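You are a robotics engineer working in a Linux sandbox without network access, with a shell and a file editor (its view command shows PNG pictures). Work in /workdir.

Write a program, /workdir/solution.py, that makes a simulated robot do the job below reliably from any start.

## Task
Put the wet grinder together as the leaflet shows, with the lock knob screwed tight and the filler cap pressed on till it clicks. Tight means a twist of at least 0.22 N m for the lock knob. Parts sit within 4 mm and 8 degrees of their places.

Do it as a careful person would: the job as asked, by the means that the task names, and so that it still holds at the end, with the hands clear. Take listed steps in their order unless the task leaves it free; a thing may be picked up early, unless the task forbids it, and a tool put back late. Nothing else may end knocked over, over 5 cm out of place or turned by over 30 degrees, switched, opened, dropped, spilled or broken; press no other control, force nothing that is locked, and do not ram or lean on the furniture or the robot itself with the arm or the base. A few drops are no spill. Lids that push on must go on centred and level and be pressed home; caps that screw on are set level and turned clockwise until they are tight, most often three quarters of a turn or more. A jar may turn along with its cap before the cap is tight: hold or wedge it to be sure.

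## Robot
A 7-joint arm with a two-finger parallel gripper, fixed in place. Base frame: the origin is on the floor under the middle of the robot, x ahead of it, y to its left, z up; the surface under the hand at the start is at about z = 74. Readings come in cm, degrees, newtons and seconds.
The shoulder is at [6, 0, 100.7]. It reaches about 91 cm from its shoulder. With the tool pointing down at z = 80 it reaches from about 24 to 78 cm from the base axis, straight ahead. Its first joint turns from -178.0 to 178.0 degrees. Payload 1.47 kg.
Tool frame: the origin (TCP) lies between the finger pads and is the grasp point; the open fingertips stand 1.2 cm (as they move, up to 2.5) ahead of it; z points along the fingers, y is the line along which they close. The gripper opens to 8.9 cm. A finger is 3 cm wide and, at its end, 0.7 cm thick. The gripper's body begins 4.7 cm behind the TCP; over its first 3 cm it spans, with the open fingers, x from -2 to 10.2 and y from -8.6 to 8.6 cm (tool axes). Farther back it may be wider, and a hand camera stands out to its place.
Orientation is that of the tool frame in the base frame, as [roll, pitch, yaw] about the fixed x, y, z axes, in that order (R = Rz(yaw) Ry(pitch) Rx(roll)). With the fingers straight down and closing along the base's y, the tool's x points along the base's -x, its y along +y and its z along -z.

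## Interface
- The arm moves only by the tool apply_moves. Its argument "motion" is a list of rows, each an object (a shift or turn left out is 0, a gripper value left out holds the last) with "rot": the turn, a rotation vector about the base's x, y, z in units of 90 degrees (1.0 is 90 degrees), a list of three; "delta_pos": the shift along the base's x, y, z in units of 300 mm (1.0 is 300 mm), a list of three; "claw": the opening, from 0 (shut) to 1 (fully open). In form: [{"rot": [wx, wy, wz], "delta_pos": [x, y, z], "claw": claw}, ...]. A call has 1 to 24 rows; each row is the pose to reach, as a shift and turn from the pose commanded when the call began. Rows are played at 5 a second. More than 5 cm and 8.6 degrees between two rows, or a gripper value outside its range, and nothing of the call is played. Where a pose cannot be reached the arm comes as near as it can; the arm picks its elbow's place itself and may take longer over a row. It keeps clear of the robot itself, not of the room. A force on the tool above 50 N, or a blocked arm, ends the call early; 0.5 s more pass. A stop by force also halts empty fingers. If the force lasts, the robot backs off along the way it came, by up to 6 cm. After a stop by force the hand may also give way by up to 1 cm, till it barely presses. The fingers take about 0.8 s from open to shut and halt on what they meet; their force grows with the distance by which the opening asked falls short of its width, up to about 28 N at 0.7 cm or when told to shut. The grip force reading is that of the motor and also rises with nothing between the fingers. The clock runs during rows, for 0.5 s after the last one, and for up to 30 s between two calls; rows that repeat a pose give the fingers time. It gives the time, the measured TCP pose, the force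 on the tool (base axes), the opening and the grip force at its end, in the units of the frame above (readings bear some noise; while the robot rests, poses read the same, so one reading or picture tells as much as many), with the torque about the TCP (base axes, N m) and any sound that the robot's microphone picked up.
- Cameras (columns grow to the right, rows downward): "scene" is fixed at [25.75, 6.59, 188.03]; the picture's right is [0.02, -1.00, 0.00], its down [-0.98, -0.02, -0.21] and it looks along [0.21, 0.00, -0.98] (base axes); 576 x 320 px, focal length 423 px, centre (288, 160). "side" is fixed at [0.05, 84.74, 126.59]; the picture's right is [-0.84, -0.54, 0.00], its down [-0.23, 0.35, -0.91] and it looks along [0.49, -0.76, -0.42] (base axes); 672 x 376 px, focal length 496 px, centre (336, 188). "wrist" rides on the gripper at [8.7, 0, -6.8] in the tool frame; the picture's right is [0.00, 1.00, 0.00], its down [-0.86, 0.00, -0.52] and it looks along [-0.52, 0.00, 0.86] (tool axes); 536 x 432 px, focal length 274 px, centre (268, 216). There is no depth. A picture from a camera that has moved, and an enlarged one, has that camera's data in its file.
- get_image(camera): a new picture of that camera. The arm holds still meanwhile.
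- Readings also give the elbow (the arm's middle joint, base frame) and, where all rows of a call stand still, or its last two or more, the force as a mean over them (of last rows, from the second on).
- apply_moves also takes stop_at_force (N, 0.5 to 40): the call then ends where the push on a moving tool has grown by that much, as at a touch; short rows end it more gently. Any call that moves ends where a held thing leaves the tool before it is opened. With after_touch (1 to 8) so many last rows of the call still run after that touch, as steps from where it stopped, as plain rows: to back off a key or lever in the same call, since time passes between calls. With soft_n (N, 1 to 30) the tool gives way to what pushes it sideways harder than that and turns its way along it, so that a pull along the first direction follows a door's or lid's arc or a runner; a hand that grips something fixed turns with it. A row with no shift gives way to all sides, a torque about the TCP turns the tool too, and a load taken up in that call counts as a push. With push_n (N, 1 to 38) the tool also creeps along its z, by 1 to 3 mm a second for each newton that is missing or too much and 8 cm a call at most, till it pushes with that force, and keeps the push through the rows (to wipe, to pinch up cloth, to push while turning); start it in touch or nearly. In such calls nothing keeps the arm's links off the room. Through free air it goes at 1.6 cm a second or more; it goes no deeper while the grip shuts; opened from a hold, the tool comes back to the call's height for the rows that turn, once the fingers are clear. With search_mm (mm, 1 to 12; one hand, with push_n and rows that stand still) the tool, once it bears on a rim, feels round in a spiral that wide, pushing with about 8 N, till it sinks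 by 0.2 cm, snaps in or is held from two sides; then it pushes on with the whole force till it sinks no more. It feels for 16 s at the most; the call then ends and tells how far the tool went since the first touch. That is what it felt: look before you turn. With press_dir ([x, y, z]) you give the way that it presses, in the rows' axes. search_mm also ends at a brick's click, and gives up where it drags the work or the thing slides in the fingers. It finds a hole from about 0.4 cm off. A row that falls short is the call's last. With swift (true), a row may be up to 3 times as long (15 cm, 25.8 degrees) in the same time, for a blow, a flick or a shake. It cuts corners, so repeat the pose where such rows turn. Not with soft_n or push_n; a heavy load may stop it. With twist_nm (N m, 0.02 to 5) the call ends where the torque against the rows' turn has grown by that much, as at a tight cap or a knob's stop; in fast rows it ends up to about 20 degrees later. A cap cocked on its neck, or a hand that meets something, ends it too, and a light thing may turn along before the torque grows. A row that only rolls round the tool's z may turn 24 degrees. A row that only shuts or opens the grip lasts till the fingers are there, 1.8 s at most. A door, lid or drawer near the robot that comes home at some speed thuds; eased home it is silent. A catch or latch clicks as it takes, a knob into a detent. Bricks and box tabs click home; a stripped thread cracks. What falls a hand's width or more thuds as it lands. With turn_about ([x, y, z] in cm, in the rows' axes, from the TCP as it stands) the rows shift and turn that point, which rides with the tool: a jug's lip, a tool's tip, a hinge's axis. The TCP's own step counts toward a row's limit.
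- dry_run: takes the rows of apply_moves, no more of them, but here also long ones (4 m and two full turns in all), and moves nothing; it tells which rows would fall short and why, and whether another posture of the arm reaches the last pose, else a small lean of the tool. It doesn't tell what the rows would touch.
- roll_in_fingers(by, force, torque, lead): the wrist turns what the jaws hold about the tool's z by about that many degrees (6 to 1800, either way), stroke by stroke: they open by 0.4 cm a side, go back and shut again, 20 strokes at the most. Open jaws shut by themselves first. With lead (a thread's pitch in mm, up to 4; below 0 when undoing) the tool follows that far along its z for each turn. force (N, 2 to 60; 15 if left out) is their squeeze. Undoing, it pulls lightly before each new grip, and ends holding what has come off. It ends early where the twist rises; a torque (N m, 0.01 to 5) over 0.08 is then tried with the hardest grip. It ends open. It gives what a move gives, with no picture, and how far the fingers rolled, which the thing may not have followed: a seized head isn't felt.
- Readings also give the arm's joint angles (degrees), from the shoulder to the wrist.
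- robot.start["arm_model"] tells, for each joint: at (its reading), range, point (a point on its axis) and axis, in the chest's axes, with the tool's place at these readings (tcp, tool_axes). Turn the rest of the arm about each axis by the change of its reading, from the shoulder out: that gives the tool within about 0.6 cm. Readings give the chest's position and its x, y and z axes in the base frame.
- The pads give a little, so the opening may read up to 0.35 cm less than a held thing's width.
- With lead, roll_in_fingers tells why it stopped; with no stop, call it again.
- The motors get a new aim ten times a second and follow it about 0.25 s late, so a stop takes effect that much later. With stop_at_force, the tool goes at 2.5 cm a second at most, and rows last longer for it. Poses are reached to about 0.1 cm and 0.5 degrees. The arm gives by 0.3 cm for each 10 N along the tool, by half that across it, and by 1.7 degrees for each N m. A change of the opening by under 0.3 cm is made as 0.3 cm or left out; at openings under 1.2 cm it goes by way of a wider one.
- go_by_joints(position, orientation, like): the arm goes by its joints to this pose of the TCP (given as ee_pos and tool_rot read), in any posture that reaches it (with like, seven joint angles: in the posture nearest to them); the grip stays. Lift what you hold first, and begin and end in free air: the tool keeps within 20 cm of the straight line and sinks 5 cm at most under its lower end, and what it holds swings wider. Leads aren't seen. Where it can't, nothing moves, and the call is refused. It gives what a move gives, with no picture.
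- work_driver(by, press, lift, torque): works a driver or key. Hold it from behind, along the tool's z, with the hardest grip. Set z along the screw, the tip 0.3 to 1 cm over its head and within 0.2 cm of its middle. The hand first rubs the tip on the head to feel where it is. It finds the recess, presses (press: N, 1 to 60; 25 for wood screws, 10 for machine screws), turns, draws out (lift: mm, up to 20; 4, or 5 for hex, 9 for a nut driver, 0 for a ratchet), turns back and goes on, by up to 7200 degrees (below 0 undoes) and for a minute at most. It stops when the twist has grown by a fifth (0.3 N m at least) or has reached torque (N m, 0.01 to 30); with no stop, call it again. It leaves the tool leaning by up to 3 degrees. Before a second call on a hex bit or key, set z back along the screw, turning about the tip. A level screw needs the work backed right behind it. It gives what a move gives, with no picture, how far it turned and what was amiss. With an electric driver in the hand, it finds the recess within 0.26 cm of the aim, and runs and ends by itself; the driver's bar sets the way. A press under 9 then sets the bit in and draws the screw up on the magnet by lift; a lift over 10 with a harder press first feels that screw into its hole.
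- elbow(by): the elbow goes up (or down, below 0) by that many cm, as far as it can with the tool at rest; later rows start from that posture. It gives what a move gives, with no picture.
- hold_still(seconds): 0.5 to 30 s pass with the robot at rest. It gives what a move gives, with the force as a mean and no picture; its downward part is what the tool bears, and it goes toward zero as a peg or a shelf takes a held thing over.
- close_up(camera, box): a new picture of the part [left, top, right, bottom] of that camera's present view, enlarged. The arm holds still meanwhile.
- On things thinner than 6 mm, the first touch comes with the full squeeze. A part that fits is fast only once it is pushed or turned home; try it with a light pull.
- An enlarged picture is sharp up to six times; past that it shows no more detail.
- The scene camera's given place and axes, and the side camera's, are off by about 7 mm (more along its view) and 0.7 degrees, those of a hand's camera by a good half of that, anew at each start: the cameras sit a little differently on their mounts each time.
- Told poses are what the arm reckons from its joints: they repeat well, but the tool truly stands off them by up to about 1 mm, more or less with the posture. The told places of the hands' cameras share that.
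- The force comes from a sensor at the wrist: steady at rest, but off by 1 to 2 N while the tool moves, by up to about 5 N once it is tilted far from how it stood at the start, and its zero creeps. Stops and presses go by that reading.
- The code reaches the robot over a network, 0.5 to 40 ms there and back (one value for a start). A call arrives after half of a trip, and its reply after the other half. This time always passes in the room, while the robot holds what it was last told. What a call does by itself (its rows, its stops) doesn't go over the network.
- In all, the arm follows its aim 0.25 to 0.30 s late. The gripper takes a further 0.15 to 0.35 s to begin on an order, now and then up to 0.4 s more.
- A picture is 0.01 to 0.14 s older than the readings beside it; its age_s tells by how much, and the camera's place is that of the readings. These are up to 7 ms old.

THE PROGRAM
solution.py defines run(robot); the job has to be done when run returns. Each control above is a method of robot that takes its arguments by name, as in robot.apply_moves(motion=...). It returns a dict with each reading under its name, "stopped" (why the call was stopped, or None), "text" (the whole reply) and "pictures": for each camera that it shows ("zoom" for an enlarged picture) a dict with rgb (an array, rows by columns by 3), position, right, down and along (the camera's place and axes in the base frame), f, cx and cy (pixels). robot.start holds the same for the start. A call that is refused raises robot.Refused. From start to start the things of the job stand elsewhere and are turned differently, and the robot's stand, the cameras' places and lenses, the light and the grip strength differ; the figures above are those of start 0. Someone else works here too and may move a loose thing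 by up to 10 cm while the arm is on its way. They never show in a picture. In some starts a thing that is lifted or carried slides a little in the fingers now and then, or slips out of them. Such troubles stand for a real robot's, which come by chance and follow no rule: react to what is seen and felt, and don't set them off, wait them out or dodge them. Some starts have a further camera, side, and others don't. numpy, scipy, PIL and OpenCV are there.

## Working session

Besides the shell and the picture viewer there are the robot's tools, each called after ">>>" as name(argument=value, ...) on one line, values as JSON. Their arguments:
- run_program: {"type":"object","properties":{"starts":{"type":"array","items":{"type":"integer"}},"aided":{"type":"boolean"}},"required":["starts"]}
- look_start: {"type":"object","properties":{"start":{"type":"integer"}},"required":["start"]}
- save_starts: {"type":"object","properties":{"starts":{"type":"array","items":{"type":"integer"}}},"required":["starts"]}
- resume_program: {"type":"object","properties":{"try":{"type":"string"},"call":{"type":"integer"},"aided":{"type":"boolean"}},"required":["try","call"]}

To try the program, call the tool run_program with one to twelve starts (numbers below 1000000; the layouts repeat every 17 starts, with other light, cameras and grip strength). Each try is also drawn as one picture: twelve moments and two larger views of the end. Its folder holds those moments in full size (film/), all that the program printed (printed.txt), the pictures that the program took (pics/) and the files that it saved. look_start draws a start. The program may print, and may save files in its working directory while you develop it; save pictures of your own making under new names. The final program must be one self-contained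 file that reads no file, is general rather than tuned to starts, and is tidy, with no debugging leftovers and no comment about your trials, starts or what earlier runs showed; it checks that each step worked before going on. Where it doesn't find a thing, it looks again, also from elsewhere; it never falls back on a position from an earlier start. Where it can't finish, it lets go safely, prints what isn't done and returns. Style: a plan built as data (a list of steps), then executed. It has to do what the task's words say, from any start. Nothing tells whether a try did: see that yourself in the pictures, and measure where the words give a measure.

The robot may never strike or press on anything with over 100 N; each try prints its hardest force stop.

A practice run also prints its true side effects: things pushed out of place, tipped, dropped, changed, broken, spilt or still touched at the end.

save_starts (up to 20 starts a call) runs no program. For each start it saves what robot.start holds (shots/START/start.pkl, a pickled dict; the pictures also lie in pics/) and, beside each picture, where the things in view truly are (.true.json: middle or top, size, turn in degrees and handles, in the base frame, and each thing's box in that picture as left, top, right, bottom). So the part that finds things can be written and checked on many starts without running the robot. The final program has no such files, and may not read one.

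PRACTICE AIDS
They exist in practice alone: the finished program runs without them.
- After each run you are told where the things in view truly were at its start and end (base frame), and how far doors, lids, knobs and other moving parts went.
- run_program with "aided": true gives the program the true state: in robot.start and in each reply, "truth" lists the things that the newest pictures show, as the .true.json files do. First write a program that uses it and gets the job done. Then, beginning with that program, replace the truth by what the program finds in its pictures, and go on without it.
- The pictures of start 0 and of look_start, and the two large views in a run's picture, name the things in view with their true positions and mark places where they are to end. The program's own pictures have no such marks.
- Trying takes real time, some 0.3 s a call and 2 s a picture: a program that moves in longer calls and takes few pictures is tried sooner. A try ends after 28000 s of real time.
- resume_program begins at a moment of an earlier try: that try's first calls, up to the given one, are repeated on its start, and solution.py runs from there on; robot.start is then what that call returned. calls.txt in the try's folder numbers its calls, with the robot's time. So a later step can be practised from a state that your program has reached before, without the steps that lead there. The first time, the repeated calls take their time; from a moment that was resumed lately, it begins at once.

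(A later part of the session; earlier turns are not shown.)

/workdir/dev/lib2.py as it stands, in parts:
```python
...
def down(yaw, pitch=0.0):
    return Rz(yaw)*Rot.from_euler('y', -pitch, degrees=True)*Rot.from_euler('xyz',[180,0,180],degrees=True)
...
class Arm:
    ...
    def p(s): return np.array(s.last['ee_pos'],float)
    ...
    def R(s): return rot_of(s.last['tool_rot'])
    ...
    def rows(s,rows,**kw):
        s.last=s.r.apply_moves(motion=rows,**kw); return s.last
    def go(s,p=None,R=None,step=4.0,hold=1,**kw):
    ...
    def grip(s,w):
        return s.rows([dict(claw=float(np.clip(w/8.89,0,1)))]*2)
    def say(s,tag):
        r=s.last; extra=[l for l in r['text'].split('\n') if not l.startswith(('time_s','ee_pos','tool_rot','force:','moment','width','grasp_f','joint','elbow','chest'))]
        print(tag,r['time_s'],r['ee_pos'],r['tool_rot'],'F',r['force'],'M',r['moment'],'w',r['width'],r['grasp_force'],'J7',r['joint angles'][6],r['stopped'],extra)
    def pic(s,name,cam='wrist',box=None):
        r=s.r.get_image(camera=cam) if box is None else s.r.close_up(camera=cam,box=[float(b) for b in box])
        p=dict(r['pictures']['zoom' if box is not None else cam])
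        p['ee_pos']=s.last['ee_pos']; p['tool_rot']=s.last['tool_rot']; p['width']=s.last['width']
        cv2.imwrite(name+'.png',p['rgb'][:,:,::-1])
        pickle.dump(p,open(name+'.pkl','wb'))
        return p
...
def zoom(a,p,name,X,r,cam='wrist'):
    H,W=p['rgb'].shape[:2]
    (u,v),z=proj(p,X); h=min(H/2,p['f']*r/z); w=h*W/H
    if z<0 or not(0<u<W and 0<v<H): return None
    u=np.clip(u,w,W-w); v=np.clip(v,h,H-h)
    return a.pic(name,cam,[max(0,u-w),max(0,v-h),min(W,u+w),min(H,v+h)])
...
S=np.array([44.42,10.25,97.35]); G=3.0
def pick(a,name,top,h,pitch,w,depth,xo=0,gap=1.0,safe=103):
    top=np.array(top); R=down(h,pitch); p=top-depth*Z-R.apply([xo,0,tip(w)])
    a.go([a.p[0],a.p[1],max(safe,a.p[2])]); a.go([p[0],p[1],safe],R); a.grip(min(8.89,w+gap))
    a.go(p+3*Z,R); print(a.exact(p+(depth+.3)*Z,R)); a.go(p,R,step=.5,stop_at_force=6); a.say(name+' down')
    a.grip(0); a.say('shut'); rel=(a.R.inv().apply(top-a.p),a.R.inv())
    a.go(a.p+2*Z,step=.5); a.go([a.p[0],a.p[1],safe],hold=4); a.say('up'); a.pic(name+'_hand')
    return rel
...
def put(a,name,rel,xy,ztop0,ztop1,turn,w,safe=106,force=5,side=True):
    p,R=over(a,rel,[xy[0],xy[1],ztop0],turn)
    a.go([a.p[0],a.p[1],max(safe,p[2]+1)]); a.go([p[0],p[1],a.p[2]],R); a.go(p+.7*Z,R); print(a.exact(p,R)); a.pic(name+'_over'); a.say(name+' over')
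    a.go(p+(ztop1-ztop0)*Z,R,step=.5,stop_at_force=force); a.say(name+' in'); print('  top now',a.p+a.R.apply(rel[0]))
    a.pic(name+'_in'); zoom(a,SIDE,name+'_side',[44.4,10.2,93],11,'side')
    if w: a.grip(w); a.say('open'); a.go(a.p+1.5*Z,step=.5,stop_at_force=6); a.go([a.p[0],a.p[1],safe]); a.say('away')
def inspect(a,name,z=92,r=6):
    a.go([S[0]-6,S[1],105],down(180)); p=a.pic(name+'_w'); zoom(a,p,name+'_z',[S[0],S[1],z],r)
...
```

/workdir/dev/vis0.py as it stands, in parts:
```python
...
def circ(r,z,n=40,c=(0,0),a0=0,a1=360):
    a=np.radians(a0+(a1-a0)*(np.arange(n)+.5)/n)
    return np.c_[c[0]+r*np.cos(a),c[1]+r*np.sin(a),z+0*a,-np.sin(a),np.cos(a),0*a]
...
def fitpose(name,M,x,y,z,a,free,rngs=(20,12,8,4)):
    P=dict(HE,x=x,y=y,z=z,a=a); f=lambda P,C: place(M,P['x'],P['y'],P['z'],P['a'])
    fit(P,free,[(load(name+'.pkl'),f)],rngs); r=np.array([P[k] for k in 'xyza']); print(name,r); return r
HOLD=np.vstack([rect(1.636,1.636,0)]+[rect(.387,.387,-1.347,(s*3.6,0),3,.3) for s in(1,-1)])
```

View /workdir/dev/m1.png

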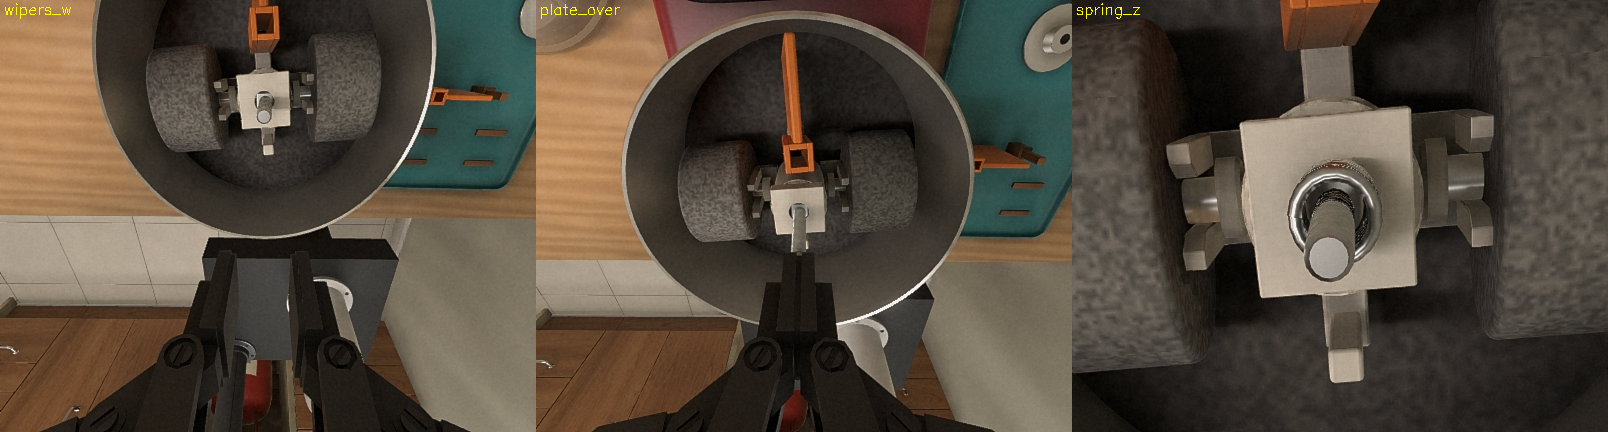

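```bash
cd /workdir; cat dev/lib2.py dev/vis0.py > solution.py; cat >> solution.py <<'E'
def holder(a):
    a.go([S[0]-6,S[1],105],down(180)); p=a.pic('hw'); zoom(a,p,'hz',[S[0],S[1],92],5)
    return fitpose('hz',HOLD,S[0],S[1],92.4,3,['x','y','z','a'])
def run(robot):
    a=Arm(robot)
    for nm,top,h,xo,ang,turn in [('wiper1',[43.462,-7.615,81.06],89.2,-.6,0,90),('wiper2',[43.35,-15.615,81.06],269.2,.6,180,-90)]:
        H=holder(a)
        rel=pick(a,nm,top,h,0,1.48,1.5,xo=xo)
        xy=H[:2]+3.6*np.array([np.cos(np.radians(H[3]+ang)),np.sin(np.radians(H[3]+ang))])
        put(a,nm,rel,xy,95.7,90.5,H[3]+.8+turn,0,safe=108)
        a.rows([dict(delta_pos=[0,0,0])]*10,push_n=10,search_mm=3); a.say('search'); print(a.p+a.R.apply(rel[0]))
        a.grip(2.3); a.go(a.p+1.5*Z,step=.5,stop_at_force=6); a.go([a.p[0],a.p[1],105])
    inspect(a,'wipers',90,10)
    a.go([44,-15,100],down(180)); p=a.pic('pw'); a.go([46,-15,93]); p=a.pic('pw'); zoom(a,p,'pz',[54.5,-15.2,75.5],4)
    M=np.vstack([circ(2.841,-1.189),circ(1.141,0),circ(.449,0,20)])
    P=fitpose('pz',M,54.5,-15.2,76.19,0,['x','y'])
    if 1:
        a.go([52,-17,88]); p=a.pic('pw2'); zoom(a,p,'pz2',[54.5,-15.2,75.5],4); P=fitpose('pz2',M,54.5,-15.2,76.19,0,['x','y'])
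    rel=pick(a,'plate',P[:3],180,0,2.28,0.95)
    put(a,'plate',rel,S,S[2]+2.1,93.5,0,3.1)
    rel=pick(a,'spring',[59.891,-15.856,76.25],180,0,1.8,1.3)
    put(a,'spring',rel,S,S[2]+2.2,95.5,0,2.6)
    inspect(a,'spring',94,4)
    rel=pick(a,'knob',[68.0,-10.1,76.78],179.3,0,3.8,1.3)
    put(a,'knob',rel,S,S[2]+2.7,96.5,0,0)
E
```

```text
(no output)
```

>>> resume_program(try="runs/011_start0", call=178)

```text
start 0: the program ran to its end; ended at 400 s after 134 calls; force stops 0; side effects: grinder knob is still touched; picture: runs/012_start0/film.png
truly, at the start (base frame, cm): wet grinder middle [49.3, 10.5, 85.6], turned -87.0 degrees; drive ring middle [60.3, -9.5, 75.0], turned -91.0 degrees; grinder drum middle [39.8, 37.6, 79.4], turned -88.0 degrees; nylon washer middle [60.2, -21.0, 75.4], turned -91.0 degrees; roller holder middle [51.3, -10.9, 77.3], turned -91.0 degrees; roller stone middle [36.3, -9.6, 78.2], turned -91.0 degrees; batter wiper middle [43.3, -10.0, 77.7], turned 179.0 degrees; roller stone middle [36.2, -18.9, 78.2], turned -91.0 degrees; batter wiper middle [43.2, -18.0, 77.7], turned 179.0 degrees; pressure plate middle [51.7, -20.1, 75.2], turned -91.0 degrees; steel spring middle [59.8, -15.8, 75.3], turned -91.0 degrees; drum lid middle [63.5, 37.2, 77.9], turned -94.0 degrees; lock knob middle [67.8, -10.1, 75.5], turned -91.0 degrees; filler cap middle [67.4, -19.6, 75.1], turned -91.0 degrees; teal tray middle [51.3, -14.9, 76.7], turned -91.0 degrees
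truly, at the end (base frame, cm): wet grinder middle [49.3, 10.5, 85.6], turned -87.0 degrees; grinder drum middle [44.4, 10.2, 88.1], turned -86.0 degrees; roller holder middle [44.3, 10.2, 89.4], turned -87.0 degrees; roller stone middle [44.5, 5.2, 88.3], turned -88.0 degrees; batter wiper middle [50.3, 10.6, 88.1], turned -87.0 degrees; roller stone middle [44.0, 15.3, 88.3], turned 93.0 degrees; batter wiper middle [38.3, 9.9, 88.1], turned 93.0 degrees; pressure plate middle [44.3, 10.2, 93.2], turned -87.0 degrees; steel spring middle [44.3, 10.2, 95.0], turned -91.0 degrees; drum lid middle [63.5, 37.2, 77.9], turned -94.0 degrees; lock knob middle [44.3, 10.3, 97.8], turned -91.0 degrees; filler cap middle [67.4, -19.6, 75.1], turned -91.0 degrees; teal tray middle [51.2, -14.9, 76.7], turned -91.0 degrees
[44.37, 10.28, 106.02] [-179.9, 0.4, 0.0] F [-0.2, 0.0, -0.8] M [0.01, -0.03, -0.01] w 3.13 0.1 J7 13.1 None []
[-0.    0.02  0.04]
spring down 355.9 [59.9, -15.91, 77.46] [-179.7, 0.0, 0.0] F [-0.2, 0.0, -0.5] M [0.01, -0.04, 0.0] w 2.81 0.0 J7 -20.8 None []
shut 357.5 [59.9, -15.92, 77.48] [-179.7, 0.0, 0.0] F [-0.2, 0.0, 0.1] M [0.01, -0.04, 0.0] w 1.8 28.0 J7 -20.8 None ['mean force: [-0.25, 0.01, -0.15]']
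up 361.6 [59.9, -15.89, 102.99] [-179.7, 0.0, 0.0] F [-0.3, 0.1, -0.5] M [0.0, -0.06, 0.0] w 1.8 27.7 J7 -18.4 None ['mean force: [-0.5, 0.1, -0.23]']
[0.03 0.   0.  ]
spring over 367.9 [44.46, 10.19, 100.78] [-179.7, 0.1, 0.0] F [-0.3, 0.2, -0.5] M [-0.02, -0.06, 0.0] w 1.8 28.1 J7 12.7 None []
spring in 370.6 [44.44, 10.18, 97.18] [-179.7, -0.3, 0.0] F [-0.5, -0.1, 0.2] M [0.0, -0.05, 0.0] w 1.8 28.5 J7 12.9 stopped in row 10: the force on the tool changed by as much as was asked; the commanded pose now lies on the row's line, as far along as the tool got ["stopped in row 10: the force on the tool changed by as much as was asked; the commanded pose now lies on the row's line, as far along as the tool got"]
  top now [44.44 10.24 95.95]
open 372.0 [44.44, 10.18, 97.18] [-179.7, -0.3, 0.0] F [-0.4, 0.1, -0.5] M [0.0, -0.08, -0.01] w 2.59 0.1 J7 12.9 None ['mean force: [-0.41, 0.12, -0.39]']
away 374.5 [44.5, 10.24, 106.02] [-179.7, -0.3, 0.0] F [-0.3, 0.3, -0.7] M [-0.03, -0.06, 0.0] w 2.59 0.1 J7 12.8 None []
[-0.05 -0.03 -0.01]
knob down 386.1 [68.04, -10.13, 77.89] [179.9, 0.1, -0.6] F [-0.6, 0.2, -0.6] M [-0.01, -0.1, 0.0] w 4.79 0.1 J7 -10.5 None []
shut 388.0 [68.03, -10.13, 77.89] [-179.8, 0.2, -0.5] F [-0.3, 0.4, -0.6] M [-0.02, -0.08, 0.0] w 3.82 27.8 J7 -10.8 None ['mean force: [-0.39, 0.31, -0.65]']
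up 392.1 [68.0, -10.12, 102.98] [-179.8, 0.2, -0.5] F [-0.3, 0.1, -1.0] M [0.0, -0.06, 0.0] w 3.82 27.3 J7 -9.9 None ['mean force: [-0.63, 0.19, -0.71]']
[ 0.02 -0.04 -0.01]
knob over 398.6 [44.47, 10.18, 101.15] [-179.8, 0.2, -0.5] F [-0.3, 0.5, -0.9] M [-0.06, -0.07, 0.0] w 3.82 27.4 J7 13.5 None []
knob in 400.1 [44.54, 10.27, 100.08] [-179.8, 0.1, -0.5] F [-0.2, 0.6, 0.1] M [-0.05, -0.09, 0.01] w 3.82 27.0 J7 13.6 stopped in row 5: the force on the tool changed by as much as was asked; the commanded pose now lies on the row's line, as far along as the tool got ["stopped in row 5: the force on the tool changed by as much as was asked; the commanded pose now lies on the row's line, as far along as the tool got"]
  top now [44.51 10.3  98.97]
```

```bash
cd /workdir; ls; ls dev runs; cat dev/lib2.py; cat dev/vis0.py
```

```text
dev
pics
runs
shots
solution.py
start0
dev:
P0.pkl
cal0.py
geo.py
lay.py
leaf.png
leaf_a.png
leaf_b.png
lib0.py
lib1.py
lib2.py
m1.png
m1.py
m2.png
m2.py
m3.png
m3.py
m4.py
m5.py
mont.py
sheet.py
sheet.txt
sheet_scene.png
sheet_side.png
sheet_wrist.png
vis0.py

runs:
002_start1
003_start0
004_start0
005_start0
006_start0
007_start0
008_start0
009_start0
010_start0
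011_start0
012_start0
import numpy as np, cv2, pickle
from scipy.spatial.transform import Rotation as Rot
np.set_printoptions(precision=2,suppress=True,linewidth=200)
def rot_of(r): return Rot.from_euler('xyz', r, degrees=True)
def Rz(a): return Rot.from_euler('z',a,degrees=True)
def down(yaw, pitch=0.0):
    return Rz(yaw)*Rot.from_euler('y', -pitch, degrees=True)*Rot.from_euler('xyz',[180,0,180],degrees=True)
def wrap(a): return (a+180)%360-180
def heading(R):
    y=R.apply([0,1,0]); return np.degrees(np.arctan2(y[1],y[0]))-90
def az(p): return np.degrees(np.arctan2(p[1],p[0]-6))
def tip(w): return np.sqrt(5.5**2-(w/2-0.9)**2)-3.0
Z=np.array([0,0,1.])
class Arm:
    def __init__(s, robot):
        s.r=robot; s.last=robot.start; s.claw=None
    @property
    def p(s): return np.array(s.last['ee_pos'],float)
    @property
    def R(s): return rot_of(s.last['tool_rot'])
    def home(s,p,R):
        j7=wrap(180+az(p)-heading(R))
        s.last=s.r.go_by_joints(position=list(map(float,p)),orientation=R.as_euler('xyz',degrees=True).tolist(),like=[float(az(p)),0,0,100,0,85,float(j7)])
    def path(s,p,R,step):
        h0=heading(s.R); h1=heading(R)
        j0=s.last['joint angles'][6]; j1=wrap(180+az(p)-h1)
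        want=j0-j1+wrap(az(p)-az(s.p)); dh=wrap(h1-h0); dh+=360*np.round((want-dh)/360)
        t0=Rz(-h0)*s.R; t1=Rz(-h1)*R; w=(t1*t0.inv()).as_rotvec()
        n=max(1,int(np.ceil(max(np.linalg.norm(p-s.p)/step,(abs(dh)+np.degrees(np.linalg.norm(w)))/8.3))))
        return [(s.p+(p-s.p)*i/n,Rz(h0+dh*i/n)*Rot.from_rotvec(w*i/n)*t0) for i in range(1,n+1)]
    def rows(s,rows,**kw):
        s.last=s.r.apply_moves(motion=rows,**kw); return s.last
    def go(s,p=None,R=None,step=4.0,hold=1,**kw):
        p=s.p if p is None else np.array(p,float); R=s.R if R is None else R
        poses=s.path(p,R,step); poses+=[poses[-1]]*hold
        p0,R0=s.p,s.R
        while poses:
            ch,poses=poses[:20],poses[20:]
            s.rows([dict(delta_pos=((q-p0)/30).tolist(),rot=((Q*R0.inv()).as_rotvec()/(np.pi/2)).tolist()) for q,Q in ch],**kw)
            if s.last['stopped']: break
            p0,R0=ch[-1]
        return s.last
    def exact(s,p,R):
        e=[]
        for i in range(5):
            s.go(p,R); e.append(np.linalg.norm(s.p-p))
            if e[-1]<0.025: break
        return e
    def grip(s,w):
        return s.rows([dict(claw=float(np.clip(w/8.89,0,1)))]*2)
    def say(s,tag):
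        r=s.last; extra=[l for l in r['text'].split('\n') if not l.startswith(('time_s','ee_pos','tool_rot','force:','moment','width','grasp_f','joint','elbow','chest'))]
        print(tag,r['time_s'],r['ee_pos'],r['tool_rot'],'F',r['force'],'M',r['moment'],'w',r['width'],r['grasp_force'],'J7',r['joint angles'][6],r['stopped'],extra)
    def pic(s,name,cam='wrist',box=None):
        r=s.r.get_image(camera=cam) if box is None else s.r.close_up(camera=cam,box=[float(b) for b in box])
        p=dict(r['pictures']['zoom' if box is not None else cam])
        p['ee_pos']=s.last['ee_pos']; p['tool_rot']=s.last['tool_rot']; p['width']=s.last['width']
        cv2.imwrite(name+'.png',p['rgb'][:,:,::-1])
        pickle.dump(p,open(name+'.pkl','wb'))
        return p
def proj(p,X):
    d=np.array(X,float)-p['position']; z=d@p['along']
    return np.array([p['cx']+p['f']*(d@p['right'])/z,p['cy']+p['f']*(d@p['down'])/z]),z
def zoom(a,p,name,X,r,cam='wrist'):
    H,W=p['rgb'].shape[:2]
    (u,v),z=proj(p,X); h=min(H/2,p['f']*r/z); w=h*W/H
    if z<0 or not(0<u<W and 0<v<H): return None
    u=np.clip(u,w,W-w); v=np.clip(v,h,H-h)
    return a.pic(name,cam,[max(0,u-w),max(0,v-h),min(W,u+w),min(H,v+h)])
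SIDE=dict(position=np.array([0.05,84.74,126.59]),right=np.array([-0.8391,-0.5439,0.]),down=np.array([-0.2282,0.3521,-0.9077]),along=np.array([0.4937,-0.7617,-0.4196]),f=496.5,cx=336.,cy=188.,rgb=np.zeros((376,672,3)))
S=np.array([44.42,10.25,97.35]); G=3.0
def pick(a,name,top,h,pitch,w,depth,xo=0,gap=1.0,safe=103):
    top=np.array(top); R=down(h,pitch); p=top-depth*Z-R.apply([xo,0,tip(w)])
    a.go([a.p[0],a.p[1],max(safe,a.p[2])]); a.go([p[0],p[1],safe],R); a.grip(min(8.89,w+gap))
    a.go(p+3*Z,R); print(a.exact(p+(depth+.3)*Z,R)); a.go(p,R,step=.5,stop_at_force=6); a.say(name+' down')
    a.grip(0); a.say('shut'); rel=(a.R.inv().apply(top-a.p),a.R.inv())
    a.go(a.p+2*Z,step=.5); a.go([a.p[0],a.p[1],safe],hold=4); a.say('up'); a.pic(name+'_hand')
    return rel
def over(a,rel,top,turn,dz=0):
    R=Rz(turn)*rel[1].inv(); return np.array(top)+dz*Z-R.apply(rel[0]),R
def put(a,name,rel,xy,ztop0,ztop1,turn,w,safe=106,force=5,side=True):
    p,R=over(a,rel,[xy[0],xy[1],ztop0],turn)
    a.go([a.p[0],a.p[1],max(safe,p[2]+1)]); a.go([p[0],p[1],a.p[2]],R); a.go(p+.7*Z,R); print(a.exact(p,R)); a.pic(name+'_over'); a.say(name+' over')
    a.go(p+(ztop1-ztop0)*Z,R,step=.5,stop_at_force=force); a.say(name+' in'); print('  top now',a.p+a.R.apply(rel[0]))
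    a.pic(name+'_in'); zoom(a,SIDE,name+'_side',[44.4,10.2,93],11,'side')
    if w: a.grip(w); a.say('open'); a.go(a.p+1.5*Z,step=.5,stop_at_force=6); a.go([a.p[0],a.p[1],safe]); a.say('away')
def inspect(a,name,z=92,r=6):
    a.go([S[0]-6,S[1],105],down(180)); p=a.pic(name+'_w'); zoom(a,p,name+'_z',[S[0],S[1],z],r)
def exact(s,p,R):
    s.go(p+.25*Z,R); s.go(p,R); return np.round(s.p-p,2)
Arm.exact=exact
def at(r,a): return S[:2]+r*np.array([np.cos(np.radians(a+G)),np.sin(np.radians(a+G))])
import os
from scipy.optimize import least_squares
def load(f):
    p=pickle.load(open(f,'rb')); p['name']=os.path.basename(f)[:-4]
    p['A']=np.array([p['right'],p['down'],p['along']]).T; u,s,vt=np.linalg.svd(p['A']); p['A']=u@vt
    p['img']=cv2.GaussianBlur(p['rgb'].astype(np.float32),(0,0),1.0); return p
def cam(p,he): return p['position']+p['A']@he[:3], p['A']@Rot.from_rotvec(np.radians(he[3:6])).as_matrix()
def gproj(p,he,X):
    C,A=cam(p,he); q=(X-C)@A
    return np.stack([p['cx']-.5+p['f']*q[...,0]/q[...,2],p['cy']-.5+p['f']*q[...,1]/q[...,2]],-1)
def ray(p,he,uv):
    C,A=cam(p,he); d=A@np.array([(uv[0]+.5-p['cx'])/p['f'],(uv[1]+.5-p['cy'])/p['f'],1]); return C,d/np.linalg.norm(d)
def circ(r,z,n=40,c=(0,0),a0=0,a1=360):
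    a=np.radians(a0+(a1-a0)*(np.arange(n)+.5)/n)
    return np.c_[c[0]+r*np.cos(a),c[1]+r*np.sin(a),z+0*a,-np.sin(a),np.cos(a),0*a]
def line(a,b,n=6,m=.12):
    a=np.array(a,float);b=np.array(b,float);t=np.linspace(m,1-m,n)[:,None]
    return np.c_[a+(b-a)*t,np.tile((b-a)/np.linalg.norm(b-a),(n,1))]
def rect(hx,hy,z,c=(0,0),n=6,m=.15):
    P=[(c[0]+sx*hx,c[1]+sy*hy,z) for sx,sy in[(1,1),(-1,1),(-1,-1),(1,-1)]]
    return np.vstack([line(P[i],P[(i+1)%4],n,m) for i in range(4)])
def sil(a,b,r,C,n=6):
    a=np.array(a,float);b=np.array(b,float);ax=(b-a)/np.linalg.norm(b-a);d=C-a;d=d-(d@ax)*ax;D=np.linalg.norm(d);d/=D
    k=min(r/D,1); return np.vstack([line(a+o,b+o,n,.03) for o in [r*(k*d+s*np.sqrt(1-k*k)*np.cross(ax,d)) for s in(1,-1)]])
def place(M,x,y,z,yaw):
    R=Rot.from_euler('z',yaw,degrees=True).as_matrix(); return np.c_[M[:,:3]@R.T+[x,y,z],M[:,3:]@R.T]
def local(C,x,y,z,yaw): return Rot.from_euler('z',-yaw,degrees=True).apply(C-[x,y,z])
def edges(p,he,M,rng):
    uv=gproj(p,he,M[:,:3]); t=gproj(p,he,M[:,:3]+.01*M[:,3:])-uv; t/=np.linalg.norm(t,axis=1)[:,None]+1e-12
    n=np.c_[-t[:,1],t[:,0]]; s=np.arange(-rng-2,rng+2.01,.5)
    pr=0
    for k in(-3,-1.5,0,1.5,3):
        q=(uv[:,None]+s[None,:,None]*n[:,None]+k*t[:,None]).astype(np.float32)
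        pr=pr+cv2.remap(p['img'],q[...,0],q[...,1],cv2.INTER_LINEAR,borderMode=cv2.BORDER_REPLICATE)/5
    g=np.linalg.norm(pr[:,2:]-pr[:,:-2],axis=2); s=s[1:-1]
    pk=(g[:,1:-1]>=g[:,2:])&(g[:,1:-1]>g[:,:-2]); sc=np.where(pk,g[:,1:-1]*np.exp(-.5*(s[1:-1]/(.7*rng))**2),0)
    i=sc.argmax(1)+1; r=np.arange(len(i)); a,b,c=g[r,i-1],g[r,i],g[r,i+1]
    off=s[i]+.25*(a-c)/np.minimum(a-2*b+c,-1e-6); H,W=p['img'].shape[:2]
    ok=(sc.max(1)>2.5)&(uv[:,0]>4)&(uv[:,0]<W-5)&(uv[:,1]>4)&(uv[:,1]<H-5)
    return uv+off[:,None]*n,n,ok
def fit(P,free,obs,rngs,verbose=True,prior=None):
    """P dict; obs: list of (picture, fn(P,C)->M)"""
    def he(P): return np.array([P['h%d'%i] for i in range(6)])
    for rng in rngs:
        E=[edges(p,he(P),f(P,cam(p,he(P))[0]),rng) for p,f in obs]
        def res(x,split=False):
            Q=dict(P); Q.update(zip(free,x)); h=he(Q)
            r=[(((gproj(p,h,f(Q,cam(p,h)[0])[:,:3])-e)*n).sum(1))*ok for (p,f),(e,n,ok) in zip(obs,E)]
            return r if split else np.concatenate(r+([[(Q[k]-v)*w for k,(v,w) in prior.items()]] if prior else []))
        s=least_squares(res,[P[k] for k in free],loss='cauchy',f_scale=max(1,rng/4),max_nfev=12,diff_step=None)
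        P.update(zip(free,s.x))
    if verbose: print('med res',[(p['name'],round(float(np.median(abs(r))),1)) for (p,f),r in zip(obs,res(s.x,True))])
    return P
def draw(P,obs,out,n=5,W=360):
    h=np.array([P['h%d'%i] for i in range(6)]); l=[]
    for p,f in obs:
        im=p['rgb'][:,:,::-1].copy(); s=W/im.shape[1]; im=cv2.resize(im,None,fx=s,fy=s,interpolation=cv2.INTER_AREA)
        for u,v in (gproj(p,h,f(P,cam(p,h)[0])[:,:3])+.5)*s-.5:
            if abs(u)<5e3 and abs(v)<5e3: cv2.circle(im,(int(u*16),int(v*16)),14,(0,255,0),-1,cv2.LINE_AA,4)
        cv2.putText(im,p['name'],(3,14),0,0.5,(0,255,255),1); l.append(im)
    while len(l)%n: l.append(np.zeros_like(l[0]))
    cv2.imwrite(out,np.vstack([np.hstack(l[i:i+n]) for i in range(0,len(l),n)]))
def tri(ps,he,uvs):
    A=0;b=0
    for p,uv in zip(ps,uvs):
        C,d=ray(p,he,uv); M=np.eye(3)-np.outer(d,d); A=A+M;b=b+M@C
    return np.linalg.solve(A,b)

HE={'h0': 0.23003950574509702, 'h1': 0.03891426580897647, 'h2': -0.002205532570573639, 'h3': 0.4631680914915381, 'h4': -0.19325952685345563, 'h5': -0.339100192376813}
def fitpose(name,M,x,y,z,a,free,rngs=(20,12,8,4)):
    P=dict(HE,x=x,y=y,z=z,a=a); f=lambda P,C: place(M,P['x'],P['y'],P['z'],P['a'])
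    fit(P,free,[(load(name+'.pkl'),f)],rngs); r=np.array([P[k] for k in 'xyza']); print(name,r); return r
HOLD=np.vstack([rect(1.636,1.636,0)]+[rect(.387,.387,-1.347,(s*3.6,0),3,.3) for s in(1,-1)])
```

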